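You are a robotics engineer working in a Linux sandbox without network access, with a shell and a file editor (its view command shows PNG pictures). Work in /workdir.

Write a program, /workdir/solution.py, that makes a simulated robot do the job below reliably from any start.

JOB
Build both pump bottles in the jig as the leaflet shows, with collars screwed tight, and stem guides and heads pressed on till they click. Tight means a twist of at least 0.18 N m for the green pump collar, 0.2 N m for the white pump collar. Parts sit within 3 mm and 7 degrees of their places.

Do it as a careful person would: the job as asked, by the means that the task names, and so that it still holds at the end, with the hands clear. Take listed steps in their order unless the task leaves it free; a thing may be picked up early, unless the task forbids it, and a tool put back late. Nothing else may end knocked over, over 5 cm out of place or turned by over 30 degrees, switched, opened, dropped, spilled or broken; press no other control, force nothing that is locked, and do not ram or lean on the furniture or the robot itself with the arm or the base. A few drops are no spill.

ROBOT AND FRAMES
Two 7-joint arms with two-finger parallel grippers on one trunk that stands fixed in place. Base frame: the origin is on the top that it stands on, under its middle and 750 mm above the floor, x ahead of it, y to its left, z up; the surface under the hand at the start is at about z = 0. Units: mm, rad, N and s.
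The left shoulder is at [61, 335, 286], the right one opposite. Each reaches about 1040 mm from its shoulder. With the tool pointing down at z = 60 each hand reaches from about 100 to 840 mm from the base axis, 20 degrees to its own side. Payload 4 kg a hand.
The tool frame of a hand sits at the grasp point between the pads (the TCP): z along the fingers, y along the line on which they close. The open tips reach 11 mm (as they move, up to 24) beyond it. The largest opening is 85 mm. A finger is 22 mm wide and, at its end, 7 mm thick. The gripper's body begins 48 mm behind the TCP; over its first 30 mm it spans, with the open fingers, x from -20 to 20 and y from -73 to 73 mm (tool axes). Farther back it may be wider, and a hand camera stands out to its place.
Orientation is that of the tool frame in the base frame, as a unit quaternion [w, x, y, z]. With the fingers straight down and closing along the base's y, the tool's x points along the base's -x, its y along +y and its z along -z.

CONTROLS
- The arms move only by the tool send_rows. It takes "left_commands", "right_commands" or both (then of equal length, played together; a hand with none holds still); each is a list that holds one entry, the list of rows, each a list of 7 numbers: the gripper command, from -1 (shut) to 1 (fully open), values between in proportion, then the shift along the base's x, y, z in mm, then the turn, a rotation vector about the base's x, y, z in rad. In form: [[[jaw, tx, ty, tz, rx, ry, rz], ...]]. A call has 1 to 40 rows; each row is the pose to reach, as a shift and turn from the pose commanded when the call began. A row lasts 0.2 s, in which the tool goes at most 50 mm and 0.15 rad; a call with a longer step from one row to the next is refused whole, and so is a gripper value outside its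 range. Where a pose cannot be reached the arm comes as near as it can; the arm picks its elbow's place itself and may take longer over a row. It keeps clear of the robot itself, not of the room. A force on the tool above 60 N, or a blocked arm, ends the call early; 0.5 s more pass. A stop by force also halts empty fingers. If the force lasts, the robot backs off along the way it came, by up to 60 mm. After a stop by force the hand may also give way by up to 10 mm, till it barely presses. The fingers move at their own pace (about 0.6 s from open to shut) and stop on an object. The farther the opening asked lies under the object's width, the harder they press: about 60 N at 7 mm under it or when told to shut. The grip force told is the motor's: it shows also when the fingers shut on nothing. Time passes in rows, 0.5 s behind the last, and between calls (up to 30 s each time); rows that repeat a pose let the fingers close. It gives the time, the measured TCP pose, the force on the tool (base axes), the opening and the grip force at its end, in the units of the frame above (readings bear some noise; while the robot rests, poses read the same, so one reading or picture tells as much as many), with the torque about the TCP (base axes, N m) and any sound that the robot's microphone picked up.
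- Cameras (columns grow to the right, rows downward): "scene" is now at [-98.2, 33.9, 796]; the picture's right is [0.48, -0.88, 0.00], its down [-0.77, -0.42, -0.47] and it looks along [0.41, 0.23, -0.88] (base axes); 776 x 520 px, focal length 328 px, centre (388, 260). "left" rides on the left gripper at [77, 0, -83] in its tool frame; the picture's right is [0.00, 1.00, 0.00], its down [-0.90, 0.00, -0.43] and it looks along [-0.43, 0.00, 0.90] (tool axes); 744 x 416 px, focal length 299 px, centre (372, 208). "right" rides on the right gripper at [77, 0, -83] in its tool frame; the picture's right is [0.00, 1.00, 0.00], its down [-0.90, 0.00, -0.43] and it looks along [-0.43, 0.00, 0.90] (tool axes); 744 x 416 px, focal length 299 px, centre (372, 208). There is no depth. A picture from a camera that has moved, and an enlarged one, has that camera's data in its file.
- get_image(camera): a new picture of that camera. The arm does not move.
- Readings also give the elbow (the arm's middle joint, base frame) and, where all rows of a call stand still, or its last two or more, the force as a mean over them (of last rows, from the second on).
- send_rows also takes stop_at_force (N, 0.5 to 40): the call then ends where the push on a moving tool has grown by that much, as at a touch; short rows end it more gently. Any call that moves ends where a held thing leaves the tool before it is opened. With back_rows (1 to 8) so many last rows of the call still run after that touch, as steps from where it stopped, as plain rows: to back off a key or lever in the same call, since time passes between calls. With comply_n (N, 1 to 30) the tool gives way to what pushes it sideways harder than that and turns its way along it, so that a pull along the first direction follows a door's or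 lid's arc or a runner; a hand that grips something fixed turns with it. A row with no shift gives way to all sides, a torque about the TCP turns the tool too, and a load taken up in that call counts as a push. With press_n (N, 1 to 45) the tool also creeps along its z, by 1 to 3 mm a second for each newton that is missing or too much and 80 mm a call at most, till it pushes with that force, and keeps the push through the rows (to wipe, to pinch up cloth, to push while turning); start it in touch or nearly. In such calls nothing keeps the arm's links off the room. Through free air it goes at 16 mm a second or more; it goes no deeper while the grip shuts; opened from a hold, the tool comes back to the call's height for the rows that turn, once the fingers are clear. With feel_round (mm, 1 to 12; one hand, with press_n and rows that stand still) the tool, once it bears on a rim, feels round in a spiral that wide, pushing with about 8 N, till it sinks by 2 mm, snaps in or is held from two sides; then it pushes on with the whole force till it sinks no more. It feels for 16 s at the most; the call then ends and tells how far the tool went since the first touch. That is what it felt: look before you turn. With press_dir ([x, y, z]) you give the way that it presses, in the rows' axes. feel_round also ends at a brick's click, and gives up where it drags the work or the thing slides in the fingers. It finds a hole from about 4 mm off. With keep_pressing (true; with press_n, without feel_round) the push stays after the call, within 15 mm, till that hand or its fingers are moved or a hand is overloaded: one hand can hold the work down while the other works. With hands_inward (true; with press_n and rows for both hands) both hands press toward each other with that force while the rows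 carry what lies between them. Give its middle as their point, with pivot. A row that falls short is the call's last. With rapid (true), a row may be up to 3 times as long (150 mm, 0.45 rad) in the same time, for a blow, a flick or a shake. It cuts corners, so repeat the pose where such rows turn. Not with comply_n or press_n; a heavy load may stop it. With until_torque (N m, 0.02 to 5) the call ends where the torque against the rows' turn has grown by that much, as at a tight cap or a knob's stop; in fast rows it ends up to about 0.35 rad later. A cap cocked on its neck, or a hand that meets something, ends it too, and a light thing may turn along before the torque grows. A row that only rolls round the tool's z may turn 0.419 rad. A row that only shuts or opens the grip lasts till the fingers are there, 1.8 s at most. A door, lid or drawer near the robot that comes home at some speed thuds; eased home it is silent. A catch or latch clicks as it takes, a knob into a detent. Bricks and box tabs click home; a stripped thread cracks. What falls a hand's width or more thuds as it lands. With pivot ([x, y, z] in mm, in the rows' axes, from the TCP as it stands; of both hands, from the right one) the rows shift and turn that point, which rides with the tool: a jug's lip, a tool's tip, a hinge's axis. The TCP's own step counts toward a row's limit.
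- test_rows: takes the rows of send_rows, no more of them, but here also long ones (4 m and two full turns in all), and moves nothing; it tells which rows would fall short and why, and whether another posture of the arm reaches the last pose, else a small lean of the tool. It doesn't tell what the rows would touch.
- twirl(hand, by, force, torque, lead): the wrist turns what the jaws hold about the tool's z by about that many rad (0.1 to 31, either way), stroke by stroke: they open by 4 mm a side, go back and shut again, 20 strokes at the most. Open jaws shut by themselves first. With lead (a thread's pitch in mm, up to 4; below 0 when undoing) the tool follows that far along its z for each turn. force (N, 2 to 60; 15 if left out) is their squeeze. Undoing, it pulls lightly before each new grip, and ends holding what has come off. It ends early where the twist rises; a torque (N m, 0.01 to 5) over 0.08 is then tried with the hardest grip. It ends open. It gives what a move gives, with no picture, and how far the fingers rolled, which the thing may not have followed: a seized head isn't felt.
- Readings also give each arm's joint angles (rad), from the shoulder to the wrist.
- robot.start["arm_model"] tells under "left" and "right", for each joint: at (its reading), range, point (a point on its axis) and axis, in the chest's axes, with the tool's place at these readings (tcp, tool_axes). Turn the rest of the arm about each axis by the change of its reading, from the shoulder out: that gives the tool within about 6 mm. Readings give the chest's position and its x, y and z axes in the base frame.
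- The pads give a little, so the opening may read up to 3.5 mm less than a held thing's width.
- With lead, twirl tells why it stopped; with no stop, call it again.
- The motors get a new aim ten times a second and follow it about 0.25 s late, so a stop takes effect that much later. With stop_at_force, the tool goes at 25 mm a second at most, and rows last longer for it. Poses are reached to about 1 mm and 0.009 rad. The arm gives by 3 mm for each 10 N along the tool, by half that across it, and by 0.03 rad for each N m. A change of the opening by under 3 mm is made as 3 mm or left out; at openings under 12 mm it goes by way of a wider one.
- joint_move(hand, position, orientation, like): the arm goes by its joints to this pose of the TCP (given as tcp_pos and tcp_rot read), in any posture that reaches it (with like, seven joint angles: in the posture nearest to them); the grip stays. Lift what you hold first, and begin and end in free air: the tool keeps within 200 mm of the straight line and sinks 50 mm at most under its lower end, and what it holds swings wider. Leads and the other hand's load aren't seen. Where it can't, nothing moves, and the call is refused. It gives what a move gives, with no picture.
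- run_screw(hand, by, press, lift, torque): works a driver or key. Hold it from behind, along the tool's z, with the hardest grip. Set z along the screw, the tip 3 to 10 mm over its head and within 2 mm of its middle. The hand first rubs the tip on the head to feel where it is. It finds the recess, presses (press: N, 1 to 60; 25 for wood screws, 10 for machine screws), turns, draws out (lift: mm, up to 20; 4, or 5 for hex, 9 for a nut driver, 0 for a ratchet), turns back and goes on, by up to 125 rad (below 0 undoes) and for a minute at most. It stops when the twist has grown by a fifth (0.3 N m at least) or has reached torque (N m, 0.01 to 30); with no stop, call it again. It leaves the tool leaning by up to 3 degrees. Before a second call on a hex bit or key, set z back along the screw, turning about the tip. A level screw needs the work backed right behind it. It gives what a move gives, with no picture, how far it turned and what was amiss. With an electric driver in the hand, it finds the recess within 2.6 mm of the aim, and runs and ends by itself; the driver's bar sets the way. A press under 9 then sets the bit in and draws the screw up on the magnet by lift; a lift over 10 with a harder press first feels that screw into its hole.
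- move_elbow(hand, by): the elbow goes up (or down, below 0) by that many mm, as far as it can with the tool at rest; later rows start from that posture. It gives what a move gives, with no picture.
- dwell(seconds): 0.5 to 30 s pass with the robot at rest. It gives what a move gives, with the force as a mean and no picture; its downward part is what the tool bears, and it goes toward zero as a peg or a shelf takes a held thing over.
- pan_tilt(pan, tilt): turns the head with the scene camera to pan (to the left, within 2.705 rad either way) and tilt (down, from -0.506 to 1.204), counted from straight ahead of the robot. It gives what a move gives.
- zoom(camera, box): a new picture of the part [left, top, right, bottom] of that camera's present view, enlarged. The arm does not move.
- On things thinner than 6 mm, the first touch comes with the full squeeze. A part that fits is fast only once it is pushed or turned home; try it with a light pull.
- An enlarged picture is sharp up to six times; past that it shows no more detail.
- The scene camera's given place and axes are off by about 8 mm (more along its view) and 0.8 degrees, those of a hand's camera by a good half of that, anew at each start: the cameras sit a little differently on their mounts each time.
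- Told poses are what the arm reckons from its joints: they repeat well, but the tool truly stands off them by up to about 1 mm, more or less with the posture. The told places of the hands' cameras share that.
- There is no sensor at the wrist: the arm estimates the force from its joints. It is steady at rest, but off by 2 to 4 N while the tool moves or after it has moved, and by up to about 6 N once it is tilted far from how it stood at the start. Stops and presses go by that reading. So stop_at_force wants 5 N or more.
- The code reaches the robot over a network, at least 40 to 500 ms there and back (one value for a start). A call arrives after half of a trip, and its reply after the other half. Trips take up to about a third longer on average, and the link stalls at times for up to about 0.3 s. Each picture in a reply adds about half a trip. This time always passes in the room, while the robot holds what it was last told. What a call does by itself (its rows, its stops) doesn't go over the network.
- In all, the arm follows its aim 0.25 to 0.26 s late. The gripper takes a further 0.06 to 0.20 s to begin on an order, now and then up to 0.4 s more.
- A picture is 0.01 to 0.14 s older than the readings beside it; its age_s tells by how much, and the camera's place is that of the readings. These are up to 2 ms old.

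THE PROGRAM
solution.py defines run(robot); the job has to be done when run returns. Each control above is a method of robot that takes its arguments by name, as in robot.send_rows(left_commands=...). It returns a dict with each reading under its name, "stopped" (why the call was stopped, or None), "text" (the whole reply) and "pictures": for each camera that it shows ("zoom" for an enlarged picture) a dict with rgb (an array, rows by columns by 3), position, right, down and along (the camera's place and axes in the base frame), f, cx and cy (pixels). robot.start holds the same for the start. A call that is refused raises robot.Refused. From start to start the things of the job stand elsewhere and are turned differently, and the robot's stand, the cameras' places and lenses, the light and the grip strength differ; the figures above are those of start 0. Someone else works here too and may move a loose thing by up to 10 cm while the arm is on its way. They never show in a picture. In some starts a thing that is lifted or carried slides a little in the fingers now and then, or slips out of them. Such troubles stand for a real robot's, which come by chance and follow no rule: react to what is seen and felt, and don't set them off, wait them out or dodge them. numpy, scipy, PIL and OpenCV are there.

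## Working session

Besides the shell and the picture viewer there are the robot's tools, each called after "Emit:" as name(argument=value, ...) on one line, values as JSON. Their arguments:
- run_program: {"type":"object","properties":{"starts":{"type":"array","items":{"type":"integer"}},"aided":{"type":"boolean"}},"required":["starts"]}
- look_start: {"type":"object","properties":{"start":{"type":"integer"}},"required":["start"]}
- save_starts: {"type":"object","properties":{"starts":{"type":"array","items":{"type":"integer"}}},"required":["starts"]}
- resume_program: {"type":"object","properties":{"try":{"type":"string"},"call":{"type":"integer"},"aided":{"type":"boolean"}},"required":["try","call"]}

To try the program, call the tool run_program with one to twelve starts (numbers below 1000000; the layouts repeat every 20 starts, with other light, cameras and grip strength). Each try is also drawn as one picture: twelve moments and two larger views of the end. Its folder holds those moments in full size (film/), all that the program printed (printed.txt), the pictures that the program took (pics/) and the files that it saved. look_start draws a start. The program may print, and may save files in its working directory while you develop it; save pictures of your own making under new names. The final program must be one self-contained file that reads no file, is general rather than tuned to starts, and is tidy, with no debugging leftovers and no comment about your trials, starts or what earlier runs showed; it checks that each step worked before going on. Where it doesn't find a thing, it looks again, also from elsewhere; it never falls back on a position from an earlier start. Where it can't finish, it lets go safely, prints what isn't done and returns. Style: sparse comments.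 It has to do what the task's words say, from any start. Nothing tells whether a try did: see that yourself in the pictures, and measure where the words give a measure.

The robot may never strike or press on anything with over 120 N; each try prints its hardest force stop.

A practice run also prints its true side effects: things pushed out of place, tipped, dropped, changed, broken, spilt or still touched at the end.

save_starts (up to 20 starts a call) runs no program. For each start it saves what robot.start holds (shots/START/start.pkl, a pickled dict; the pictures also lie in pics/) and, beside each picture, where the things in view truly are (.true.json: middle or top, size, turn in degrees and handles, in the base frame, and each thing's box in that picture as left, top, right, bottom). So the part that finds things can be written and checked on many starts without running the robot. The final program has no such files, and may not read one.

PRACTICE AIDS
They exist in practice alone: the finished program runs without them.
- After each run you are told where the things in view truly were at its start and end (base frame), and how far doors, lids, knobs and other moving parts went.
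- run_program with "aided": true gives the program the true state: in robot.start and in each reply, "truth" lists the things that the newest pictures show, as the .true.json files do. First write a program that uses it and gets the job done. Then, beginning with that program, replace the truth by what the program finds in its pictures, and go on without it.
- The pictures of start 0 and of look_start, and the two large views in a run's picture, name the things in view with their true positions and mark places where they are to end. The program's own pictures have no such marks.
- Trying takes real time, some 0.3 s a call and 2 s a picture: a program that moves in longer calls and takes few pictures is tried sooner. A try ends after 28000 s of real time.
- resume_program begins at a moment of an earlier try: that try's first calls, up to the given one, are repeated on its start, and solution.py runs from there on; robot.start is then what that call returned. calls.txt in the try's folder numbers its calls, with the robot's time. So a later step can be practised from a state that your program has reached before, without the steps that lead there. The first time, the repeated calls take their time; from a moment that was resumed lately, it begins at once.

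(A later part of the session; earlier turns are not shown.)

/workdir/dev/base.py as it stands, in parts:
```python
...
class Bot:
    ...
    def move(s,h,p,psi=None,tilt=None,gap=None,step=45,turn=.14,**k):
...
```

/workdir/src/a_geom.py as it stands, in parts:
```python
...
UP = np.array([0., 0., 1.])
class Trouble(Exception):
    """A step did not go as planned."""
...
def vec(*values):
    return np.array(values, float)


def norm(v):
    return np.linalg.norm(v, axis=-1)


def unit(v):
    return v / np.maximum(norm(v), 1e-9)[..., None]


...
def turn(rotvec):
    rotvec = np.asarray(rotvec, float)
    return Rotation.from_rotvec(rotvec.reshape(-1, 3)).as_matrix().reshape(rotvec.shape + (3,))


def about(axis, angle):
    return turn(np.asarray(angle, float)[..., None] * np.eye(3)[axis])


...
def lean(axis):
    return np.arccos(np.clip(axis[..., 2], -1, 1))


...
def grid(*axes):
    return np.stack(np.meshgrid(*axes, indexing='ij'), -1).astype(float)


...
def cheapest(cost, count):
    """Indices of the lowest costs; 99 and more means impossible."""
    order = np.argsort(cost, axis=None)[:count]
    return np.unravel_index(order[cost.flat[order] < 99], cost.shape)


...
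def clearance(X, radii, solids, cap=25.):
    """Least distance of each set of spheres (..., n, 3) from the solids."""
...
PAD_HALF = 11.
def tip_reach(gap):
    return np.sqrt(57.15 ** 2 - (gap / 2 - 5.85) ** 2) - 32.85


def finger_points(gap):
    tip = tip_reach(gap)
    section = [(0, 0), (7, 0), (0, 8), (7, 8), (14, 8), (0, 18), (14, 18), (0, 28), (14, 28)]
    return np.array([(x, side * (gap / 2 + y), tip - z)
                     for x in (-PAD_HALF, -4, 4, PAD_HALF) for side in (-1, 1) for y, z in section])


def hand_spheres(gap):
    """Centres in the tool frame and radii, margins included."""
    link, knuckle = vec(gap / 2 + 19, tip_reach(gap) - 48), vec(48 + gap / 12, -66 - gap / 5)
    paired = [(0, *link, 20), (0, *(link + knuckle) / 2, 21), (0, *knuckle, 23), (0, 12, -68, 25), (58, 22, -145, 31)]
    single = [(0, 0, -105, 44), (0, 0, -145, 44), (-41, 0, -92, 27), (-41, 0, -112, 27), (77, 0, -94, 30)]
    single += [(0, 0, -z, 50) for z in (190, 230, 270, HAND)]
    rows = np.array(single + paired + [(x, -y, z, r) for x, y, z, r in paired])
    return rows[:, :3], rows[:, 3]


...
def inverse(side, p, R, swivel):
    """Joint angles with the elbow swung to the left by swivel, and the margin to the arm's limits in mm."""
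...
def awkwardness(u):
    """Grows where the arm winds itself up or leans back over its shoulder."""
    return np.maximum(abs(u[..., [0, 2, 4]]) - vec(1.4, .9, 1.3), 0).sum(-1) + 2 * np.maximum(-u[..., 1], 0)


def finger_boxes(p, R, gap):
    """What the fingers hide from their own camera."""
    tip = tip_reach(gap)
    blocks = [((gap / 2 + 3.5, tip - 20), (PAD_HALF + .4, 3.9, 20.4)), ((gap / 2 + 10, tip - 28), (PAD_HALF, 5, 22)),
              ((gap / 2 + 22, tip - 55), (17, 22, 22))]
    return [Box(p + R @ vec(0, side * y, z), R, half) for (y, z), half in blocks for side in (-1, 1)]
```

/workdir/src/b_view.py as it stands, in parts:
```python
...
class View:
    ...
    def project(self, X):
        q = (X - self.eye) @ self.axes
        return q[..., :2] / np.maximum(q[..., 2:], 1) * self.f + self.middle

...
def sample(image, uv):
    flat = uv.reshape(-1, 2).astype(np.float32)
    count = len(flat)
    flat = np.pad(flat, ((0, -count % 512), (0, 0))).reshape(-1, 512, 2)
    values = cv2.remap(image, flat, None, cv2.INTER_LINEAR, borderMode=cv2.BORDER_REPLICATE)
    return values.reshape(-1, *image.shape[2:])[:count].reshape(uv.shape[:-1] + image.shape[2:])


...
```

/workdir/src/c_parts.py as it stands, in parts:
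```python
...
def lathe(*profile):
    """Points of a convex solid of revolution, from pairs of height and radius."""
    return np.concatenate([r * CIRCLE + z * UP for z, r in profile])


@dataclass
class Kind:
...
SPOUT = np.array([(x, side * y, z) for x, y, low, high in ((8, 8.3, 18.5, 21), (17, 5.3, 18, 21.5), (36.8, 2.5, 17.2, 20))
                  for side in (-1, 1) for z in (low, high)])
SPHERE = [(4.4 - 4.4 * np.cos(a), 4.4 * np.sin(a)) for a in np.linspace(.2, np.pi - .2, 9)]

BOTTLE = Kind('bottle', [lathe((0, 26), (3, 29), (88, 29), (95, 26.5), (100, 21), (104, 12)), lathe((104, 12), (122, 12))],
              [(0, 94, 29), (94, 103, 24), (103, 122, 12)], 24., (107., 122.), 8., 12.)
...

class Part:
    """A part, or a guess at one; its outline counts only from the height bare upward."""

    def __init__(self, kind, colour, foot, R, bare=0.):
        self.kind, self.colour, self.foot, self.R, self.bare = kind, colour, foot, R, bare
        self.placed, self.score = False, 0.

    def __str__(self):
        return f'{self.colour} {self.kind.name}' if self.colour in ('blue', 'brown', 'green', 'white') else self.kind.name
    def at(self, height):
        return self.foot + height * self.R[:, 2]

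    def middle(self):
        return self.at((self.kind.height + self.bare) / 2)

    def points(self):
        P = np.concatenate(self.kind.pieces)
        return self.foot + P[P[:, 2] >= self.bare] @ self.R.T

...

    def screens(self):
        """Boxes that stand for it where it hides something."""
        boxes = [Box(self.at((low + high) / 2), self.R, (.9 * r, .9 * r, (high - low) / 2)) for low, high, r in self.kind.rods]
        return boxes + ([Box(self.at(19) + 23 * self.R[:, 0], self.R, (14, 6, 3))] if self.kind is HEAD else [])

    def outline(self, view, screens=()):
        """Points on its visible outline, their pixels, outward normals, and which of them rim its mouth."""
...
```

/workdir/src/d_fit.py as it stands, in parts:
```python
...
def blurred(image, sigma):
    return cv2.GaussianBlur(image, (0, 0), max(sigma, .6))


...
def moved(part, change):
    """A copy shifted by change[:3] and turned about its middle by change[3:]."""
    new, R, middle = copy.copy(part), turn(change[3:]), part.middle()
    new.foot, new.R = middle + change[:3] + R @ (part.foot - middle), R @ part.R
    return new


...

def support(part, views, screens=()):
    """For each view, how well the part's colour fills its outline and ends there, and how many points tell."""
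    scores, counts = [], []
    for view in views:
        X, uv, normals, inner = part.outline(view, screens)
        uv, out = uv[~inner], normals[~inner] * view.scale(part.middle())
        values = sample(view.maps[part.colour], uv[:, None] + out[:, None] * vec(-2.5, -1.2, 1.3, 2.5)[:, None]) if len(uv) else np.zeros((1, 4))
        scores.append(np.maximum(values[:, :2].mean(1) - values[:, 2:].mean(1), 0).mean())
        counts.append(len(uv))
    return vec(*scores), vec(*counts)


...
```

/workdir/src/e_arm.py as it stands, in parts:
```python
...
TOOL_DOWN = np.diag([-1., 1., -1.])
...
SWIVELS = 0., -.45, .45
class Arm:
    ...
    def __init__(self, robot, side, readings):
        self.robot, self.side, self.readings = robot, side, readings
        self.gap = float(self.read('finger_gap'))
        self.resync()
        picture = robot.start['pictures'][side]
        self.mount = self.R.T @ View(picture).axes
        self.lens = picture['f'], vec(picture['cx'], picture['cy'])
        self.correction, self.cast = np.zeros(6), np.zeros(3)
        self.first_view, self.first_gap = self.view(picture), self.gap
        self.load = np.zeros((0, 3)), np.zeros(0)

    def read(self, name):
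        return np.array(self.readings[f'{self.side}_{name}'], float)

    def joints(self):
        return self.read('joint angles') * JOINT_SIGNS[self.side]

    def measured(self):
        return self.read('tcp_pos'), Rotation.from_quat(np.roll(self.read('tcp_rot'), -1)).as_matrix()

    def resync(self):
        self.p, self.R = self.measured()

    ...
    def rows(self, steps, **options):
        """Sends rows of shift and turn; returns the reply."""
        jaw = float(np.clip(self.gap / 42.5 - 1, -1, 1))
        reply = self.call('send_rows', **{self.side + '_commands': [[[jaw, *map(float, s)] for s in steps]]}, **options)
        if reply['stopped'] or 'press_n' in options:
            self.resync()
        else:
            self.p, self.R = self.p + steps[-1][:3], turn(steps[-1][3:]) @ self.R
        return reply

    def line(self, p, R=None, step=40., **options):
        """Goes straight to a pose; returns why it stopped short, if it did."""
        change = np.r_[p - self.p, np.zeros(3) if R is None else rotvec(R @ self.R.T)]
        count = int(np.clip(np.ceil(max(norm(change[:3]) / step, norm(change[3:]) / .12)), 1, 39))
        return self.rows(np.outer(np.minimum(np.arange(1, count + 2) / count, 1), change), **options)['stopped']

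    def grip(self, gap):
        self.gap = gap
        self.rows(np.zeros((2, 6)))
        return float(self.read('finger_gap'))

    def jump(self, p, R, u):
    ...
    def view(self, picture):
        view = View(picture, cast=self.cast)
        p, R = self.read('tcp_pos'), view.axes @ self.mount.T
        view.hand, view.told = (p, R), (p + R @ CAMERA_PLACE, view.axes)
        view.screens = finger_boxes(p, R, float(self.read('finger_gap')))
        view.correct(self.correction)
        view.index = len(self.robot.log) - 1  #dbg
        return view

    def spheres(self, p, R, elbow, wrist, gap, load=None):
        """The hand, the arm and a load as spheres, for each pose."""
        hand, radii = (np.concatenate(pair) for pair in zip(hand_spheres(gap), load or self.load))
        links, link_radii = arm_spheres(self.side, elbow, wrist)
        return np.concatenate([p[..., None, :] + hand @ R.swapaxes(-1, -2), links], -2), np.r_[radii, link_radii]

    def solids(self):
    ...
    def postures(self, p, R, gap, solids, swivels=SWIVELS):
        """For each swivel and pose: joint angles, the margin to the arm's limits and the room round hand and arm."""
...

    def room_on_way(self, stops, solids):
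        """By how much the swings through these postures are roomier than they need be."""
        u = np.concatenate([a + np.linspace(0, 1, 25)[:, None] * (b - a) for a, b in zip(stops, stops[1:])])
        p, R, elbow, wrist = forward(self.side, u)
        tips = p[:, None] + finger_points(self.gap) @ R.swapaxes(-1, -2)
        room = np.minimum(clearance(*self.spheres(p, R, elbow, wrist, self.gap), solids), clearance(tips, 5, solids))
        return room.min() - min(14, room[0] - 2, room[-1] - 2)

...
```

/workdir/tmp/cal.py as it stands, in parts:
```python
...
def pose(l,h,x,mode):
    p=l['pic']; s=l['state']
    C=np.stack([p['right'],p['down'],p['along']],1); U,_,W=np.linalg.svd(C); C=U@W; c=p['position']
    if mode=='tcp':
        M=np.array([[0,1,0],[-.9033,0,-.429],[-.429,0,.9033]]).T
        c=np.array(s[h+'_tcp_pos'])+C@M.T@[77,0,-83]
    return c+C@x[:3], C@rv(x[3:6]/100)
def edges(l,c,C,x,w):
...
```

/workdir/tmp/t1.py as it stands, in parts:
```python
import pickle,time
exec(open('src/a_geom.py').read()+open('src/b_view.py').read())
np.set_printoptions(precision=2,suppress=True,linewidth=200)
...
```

```bash
cd /workdir && python3 - <<'E'
import re
s=open('src/a_geom.py').read()
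a=s.index('def finger_points'); b=s.index('def hand_spheres')
s=s[:a]+'''def finger_points(gap):
    face = [(2.5, 0), (7.5, .2), (10, 2)] + [(x, back) for x in (4, PAD_HALF) for back in (8, 18, 28)]
    return np.array([(i * x, j * (gap / 2 + y), tip_reach(gap) - back) for x, back in face
                     for y in ((0, 7, 14) if back > 7 else (0, 3.5, 7)) for i in (-1, 1) for j in (-1, 1)])


'''+s[b:]
open('src/a_geom.py','w').write(s)

s=open('src/c_parts.py').read()
a=s.index('@dataclass'); b=s.index('SPOUT =')
s=s[:a]+'''@dataclass(eq=False)
class Kind:
    """A shape in its own frame: the origin at its foot, z along its axis, x along a spout."""
    name: str
    pieces: list        # convex, for its outline
    rods: list          # from, to and radius, for keeping clear of it
    width: float        # between the fingers
    holds: tuple        # the heights at which the fingers may be
    slants: tuple       # of the hand against its axis
    entry: float        # its foot's height over the table where it may first touch the pump,
    rest: float         # where it is put down
    seat: float         # and where it ends
    mouth: float = 0.

    def __post_init__(self):
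        self.height = max(piece[:, 2].max() for piece in self.pieces)


'''+s[b:]
a=s.index('BOTTLE = '); b=s.index('class Part')
s=s[:a]+'''SQUARE, LEANING, ANY = (0, .2), (0, .25, .5), (0, .25, .5, .8, 1.08)

BOTTLE = Kind('bottle', [lathe((0, 26), (3, 29), (88, 29), (95, 26.5), (100, 21), (104, 12)), lathe((104, 12), (122, 12))],
              [(0, 94, 29), (94, 103, 24), (103, 122, 12)], 24, (106.5, 122), ANY, 36, 8, 8, 12)
CHAMBER = Kind('chamber', [lathe((0, 3), (57, 3)), lathe((57, 4.2), (62.5, 4.2)), lathe((62.5, 4.2), (72, 9.8), (126, 9.8)),
                           lathe((113, 12), (116, 12))], [(0, 62, 4), (62, 126, 9.8), (113, 116, 12)],
               19.6, (117.5, 126), LEANING, 70, 17, 17, 8.2)
BALL = Kind('ball', [lathe(*SPHERE)], [(0, 8.8, 4.4)], 8.8, (2, 8.8), (0,), 146, 142.5, 84.6)
SPRING = Kind('spring', [lathe((.5, 6.8), (29.5, 6.8))], [(0, 30, 6.8)], 13.6, (13, 30), ANY, 146, 131.5, 90)
PISTON = Kind('piston', [lathe((0, 4), (45, 4)), lathe((6, 7.8), (16.5, 7.8)), lathe((45, 3.2), (54, 3.2))],
              [(0, 54, 4), (6, 16.5, 7.8)], 8, (31.5, 45), ANY, 145, 114, 114)
COLLAR = Kind('collar', [lathe((0, 14.65), (17, 14.65), (18.5, 13.5))], [(0, 18.5, 14.6)],
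              29.1, (6, 17), SQUARE, 146, 121, 114.5, 10.3)
GUIDE = Kind('guide', [lathe((0, 11.8), (11, 11.8), (12, 10.9))], [(0, 12, 11.8)], 23.6, (4, 11), SQUARE, 171, 135, 134, 4.4)
HEAD = Kind('head', [lathe((0, 5.4), (8.5, 5.4)), lathe((8.5, 10.8), (18, 10.8)), lathe((18.4, 12.2), (21, 11.1), (22, 6)),
                     SPOUT[:8], SPOUT[4:]], [(0, 8.5, 5.4), (8.5, 22, 12)], 24, (11, 21), SQUARE, 171, 166, 159.5)
ORDER = BOTTLE, CHAMBER, BALL, SPRING, PISTON, COLLAR, GUIDE, HEAD
RACK_TOP, CHAMBER_BARE = 128., 113.


'''+s[b:]
s=s.replace("def __init__(self, kind, colour, foot, R, bare=0.):","def __init__(self, kind, colour, foot=np.zeros(3), R=np.eye(3), bare=0.):")
s=s.replace("        self.placed, self.score = False, 0.\n","        self.score = 0.\n")
s=s.replace('''    def screens(self):
''','''    def spheres(self):
        rows = [(*self.at(h), r + 2) for low, high, r in self.kind.rods for h in np.linspace(low + r / 2, high, 2 + int((high - low) / 25))]
        rows = np.array(rows + [(*self.at(19) + 28 * self.R[:, 0], 11)] * (self.kind is HEAD))
        return rows[:, :3], rows[:, 3]

    def carried(self, p, R):
        """A copy, taken from the frame at p with axes R into the outer one."""
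        return Part(self.kind, self.colour, p + R @ self.foot, R @ self.R)

    def screens(self):
''')
open('src/c_parts.py','w').write(s)

s=open('src/d_fit.py').read()
a=s.index('def support(')
s=s[:a]+'''def best_change(part, views, screens, changes, penalties):
    """Tries many small changes of a pose at once; returns the part at the one that lies best on edges."""
    total, count = 0, 1e-9
    for view in views:
        X, _, normals, _ = part.outline(view, screens)
        if len(X):
            scale = view.scale(part.middle())
            uv = view.project(part.middle() + changes[:, None, :3] + (X - part.middle()) @ turn(changes[:, 3:]).swapaxes(1, 2))
            smooth, step = blurred(view.tones, .2 * scale), normals * max(.45 * scale, 1)
            contrast = norm((sample(smooth, uv + step) - sample(smooth, uv - step)) * vec(1, 3, 3))
            total, count = total + np.tanh(contrast / .4).sum(1), count + len(X)
    return moved(part, changes[np.argmax(total / count - penalties)])


'''+s[a:]
open('src/d_fit.py','w').write(s)

s=open('src/e_arm.py').read()
s=s.replace("""        self.gap = float(self.read('finger_gap'))
        self.resync()
""","""        self.opening, self.held = self.gap, None
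        self.resync()
""")
s=s.replace("""        self.load = np.zeros((0, 3)), np.zeros(0)

""","""
    @property
    def gap(self):
        return float(self.read('finger_gap'))

""")
s=s.replace("jaw = float(np.clip(self.gap / 42.5 - 1, -1, 1))","jaw = float(np.clip(self.opening / 42.5 - 1, -1, 1))")
s=s.replace("""    def grip(self, gap):
        self.gap = gap
        self.rows(np.zeros((2, 6)))
        return float(self.read('finger_gap'))
""","""    def move(self, p, R=None):
        \"\"\"Goes straight through free air.\"\"\"
        stopped = self.line(p, R, 30.)
        if stopped or norm(self.read('tcp_pos') - p) > 6:
            self.resync()
            raise Trouble(f"the {self.side} hand did not get through ({stopped or 'it fell short'})")

    def grip(self, opening):
        self.opening = opening
        self.rows(np.zeros((2, 6)))

    def ease(self):
        \"\"\"Rises till the hand bears on nothing.\"\"\"
        for _ in range(5):
            push = self.read('ft_force')[2]
            if push < 4:
                break
            self.line(self.p + .3 * push * UP)
        self.resync()

    def holding(self):
        \"\"\"The held part where it is now.\"\"\"
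        if abs(self.gap - self.held.kind.width) > 3.5:
            raise Trouble(f'the {self.held} is not between the fingers')
        return self.held.carried(*self.measured())
""")
s=s.replace("view.screens = finger_boxes(p, R, float(self.read('finger_gap')))","view.screens = finger_boxes(p, R, self.gap)")
s=s.replace("""    def spheres(self, p, R, elbow, wrist, gap, load=None):
        \"\"\"The hand, the arm and a load as spheres, for each pose.\"\"\"
        hand, radii = (np.concatenate(pair) for pair in zip(hand_spheres(gap), load or self.load))
""","""    def spheres(self, p, R, elbow, wrist, gap, load=None):
        \"\"\"The hand, the arm and a load as spheres, for each pose.\"\"\"
        hand, radii = hand_spheres(gap)
        if load:
            hand, radii = (np.concatenate(pair) for pair in zip((hand, radii), load.spheres()))
""")
s=s.replace("clearance(*self.spheres(p, R, elbow, wrist, self.gap), solids), clearance(tips","clearance(*self.spheres(p, R, elbow, wrist, self.gap, self.held), solids),\n                          clearance(tips")
s=s.replace("""    def room_on_way(""","""    def paths(self, stops, R, gap, solids):
        \"\"\"For straight paths through stops (count, n, 3): the best posture at each one's start, and its cost.\"\"\"
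        stops = np.concatenate([stops[:1]] + [[(a + b) / 2, b] for a, b in zip(stops, stops[1:])])
        shape = len(SWIVELS), *stops.shape[:2]
        u, margin, room = self.postures(stops.reshape(-1, 3), np.tile(R, (len(stops), 1, 1)), gap, solids)
        u, margin, room = u.reshape(*shape, 7), margin.reshape(shape).min(1), room.reshape(shape).min(1)
        cost = (awkwardness(u).max(1) + .5 * np.abs(SWIVELS)[:, None] + np.maximum(20 - margin, 0) / 10 + np.maximum(12 - room, 0) / 8
                + 99 * ((margin < 2) | (room < 0) | (abs(np.diff(u, axis=1)).max((1, 3)) > .9)))
        return u[cost.argmin(0), 0, np.arange(shape[2])], cost.min(0)

    def room_on_way(""")
open('src/e_arm.py','w').write(s)
E
cat > src/f_plan.py <<'E'
# ---------------------------------------------------------------- choosing how to take a part and how to put it in

HOVER = 55.


@dataclass
class Plan:
    arm: Arm
    grip: tuple         # the tool's place and axes in the part's frame
    opening: float
    pick: tuple         # the pose and posture from which the hand first looks at the part
    place: tuple        # the same, at the pump


def grips(part):
    """Tool places and axes in a part's frame, and the cost of each."""
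    kind, axis = part.kind, part.R[:, 2]
    low, high = kind.holds
    level = np.cross(UP, axis) if lean(axis) > .05 else vec(0, 1, 0)
    spins = np.arctan2(*(level @ part.R)[1::-1]) + np.arange(24) * np.pi / 12
    spins = [0, np.pi] if kind is HEAD else spins
    slants = sorted({sign * slant for slant in kind.slants for sign in (-1, 1)})
    spin, slant, higher, depth = grid(spins, slants, [0, 4][:1 + (high - low > 12)], [1, 4]).reshape(-1, 4).T
    cos, sin = np.cos(slant), abs(np.sin(slant)) + 1e-9
    height = low + higher + depth * cos + PAD_HALF * sin - 5 * (cos + sin - 1)
    touch = np.minimum(high, height + PAD_HALF / sin) - (height - depth / cos)
    R = about(2, spin) @ TOOL_DOWN @ about(1, slant)
    p = height[:, None] * UP - (tip_reach(kind.width) - depth)[:, None] * R[:, :, 2]
    tilt = lean(-(part.R @ R)[:, :, 2])
    useful = (touch > 5) & (tilt < 1.15) & ((slant != 0) | (depth == 1))
    return p[useful], R[useful], (2 * abs(slant) + .7 * tilt + np.maximum(12 - touch, 0) / 10)[useful]


def finger_room(p, R, gaps, solids):
    """The least room round the fingers, at these openings and on their way in."""
    tips = np.concatenate([finger_points(gap) for gap in gaps] + [finger_points(gaps[0]) - 25 * UP])
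    return clearance(p[:, None] + tips @ R.swapaxes(1, 2), 0, solids, 8.)


def outlook(p, R, lowest, ceiling, back):
    """A pose over p where what hangs lowest under the tool clears the ceiling, drawn back so that the camera looks down."""
    p = p - back * unit(R[..., 0] * vec(1, 1, 0))
    return p + np.maximum(ceiling - lowest - p[..., 2], 0)[..., None] * UP


def lowest(R, points):
    return (R[..., 2, :] @ points.T).min(-1)


def goals(kind, axes):
    """The ways that a part may be turned when it is in its pump."""
    if kind is HEAD:
        return (axes @ about(2, np.pi / 2))[None]
    rolls = about(2, np.arange(24) * np.pi / 12)
    return np.concatenate([rolls @ about(1, slant) for slant in ((0, -.2, .2) if kind is BALL else (0,))])


def placings(arm, part, grip, target, axes, ceiling, solids):
    """Ways to bring a part so gripped into a pump: poses to look from, postures and costs."""
    turned = goals(part.kind, axes)
    R, p = turned @ grip[1], vec(*target, part.kind.rest) + turned @ grip[0]
    below = lowest(R, (np.concatenate(part.kind.pieces) - grip[0]) @ grip[1])
    first = outlook(p, R, below, ceiling, 45)
    u, cost = arm.paths(np.stack([first, outlook(p, R, below, ceiling - 12, 0), p]), R, part.kind.width + 10, solids)
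    return first, R, u, cost + 3 * lean(turned[:, :, 2])


def plans(arm, part, target, axes, ceiling, solids, at_pump):
    """The arm's ways to take a part and put it in, each with its cost."""
    kind = part.kind
    grip_p, grip_R, cost = grips(part)
    p, R = part.foot + grip_p @ part.R.T, part.R @ grip_R
    openings = kind.width + vec(13, 7)
    rooms = np.array([finger_room(p, R, [gap, kind.width], solids) for gap in openings])
    narrow = rooms[1] > np.minimum(rooms[0], 3) + 1
    narrow &= rooms[0] < 3
    room = np.where(narrow, rooms[1], rooms[0])
    cost = cost + .3 * narrow + np.maximum(5 - room, 0) / 3
    free = np.flatnonzero(room > .3)
    if not len(free):
        return
    hover = p - HOVER * R[:, :, 2]
    first = outlook(hover, R, lowest(R, finger_points(openings[0])), ceiling, 80)
    lifted = p + (ceiling - part.points()[:, 2].min()) * UP
    u, reach = arm.paths(np.stack([first, hover, p, lifted])[:, free], R[free], openings[0], solids)
    cost = cost[free] + reach + .15 * abs(u - arm.joints()).max(1)
    found = 0
    for k in cheapest(cost, 300)[0]:
        i = free[k]
        grip = grip_p[i], grip_R[i]
        there, turned, posture, more = placings(arm, part, grip, target, axes, ceiling, at_pump)
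        more = more + .15 * abs(posture - u[k]).max(1)
        j = more.argmin()
        if more[j] < 99:
            yield cost[k] + more[j], Plan(arm, grip, openings[int(narrow[i])], (first[i], R[i], u[k]), (there[j], turned[j], posture[j]))
            found += 1
            if found == 10:
                return


# ---------------------------------------------------------------- choosing how to screw a collar on

COLLAR_GAP, ROLL_STEP = 42., np.pi / 16


def holds(arm, axis, ceiling, solids):
    """Ways to hold a bottle's body from the side: cost, the stops on the way in, the tool's axes and the first posture."""
    azimuth, slant, roll = grid(np.arange(36) * np.pi / 18, [.83, 1.], [0, np.pi]).reshape(-1, 3).T
    R = about(2, azimuth) @ about(1, slant) @ TOOL_DOWN @ about(2, roll)
    p = vec(*axis, 68) - 3 * R[:, :, 2]
    before = p - 75 * R[:, :, 2]
    stops = np.stack([outlook(before, R, lowest(R, finger_points(85)), ceiling, 0), before, p])
    u, cost = arm.paths(stops, R, 85, solids)
    room = finger_room(p, R, [85], solids)
    cost = cost + 99 * (room < 3) + (8 - room) / 6 - slant
    return [(cost[i], stops[:, i], R[i], u[i]) for i in cheapest(cost, 14)[0]]


def stroke(arm, axis, ceiling, solids):
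    """The longest free run of rolls over a collar: its cost, the pose and posture to look from at its start, and its length."""
    R = about(2, -np.arange(64) * ROLL_STEP) @ TOOL_DOWN
    p = np.tile(vec(*axis, COLLAR.seat + COLLAR.holds[0] + tip_reach(COLLAR.width)), (len(R), 1))
    first = outlook(p, R, -tip_reach(COLLAR_GAP), ceiling, 45)
    u, entering = arm.paths(np.stack([first, outlook(p, R, -tip_reach(COLLAR_GAP), ceiling - 20, 0), p]), R, COLLAR_GAP, solids)
    best = np.inf, None, 0
    for swivel in SWIVELS:
        low, margin, room = (values[0] for values in arm.postures(p, R, COLLAR_GAP, solids, [swivel]))
        start = inverse(arm.side, first, R, swivel)[0]
        for i in np.flatnonzero((entering[:32] < 99) & (abs(start - u)[:32].max(1) < .01)):
            free = (margin[i:i + 13] > 2) & (room[i:i + 13] > 2) & (abs(low[i:i + 13, 6] - low[i, 6]) < np.pi)
            length = (np.cumprod(free).sum() - 1) * ROLL_STEP
            if length > .5:
                best = min(best, (entering[i] + 3 / length, (first[i], R[i], u[i]), length), key=lambda option: option[0])
    return best
E
```

```text
(no output)
```

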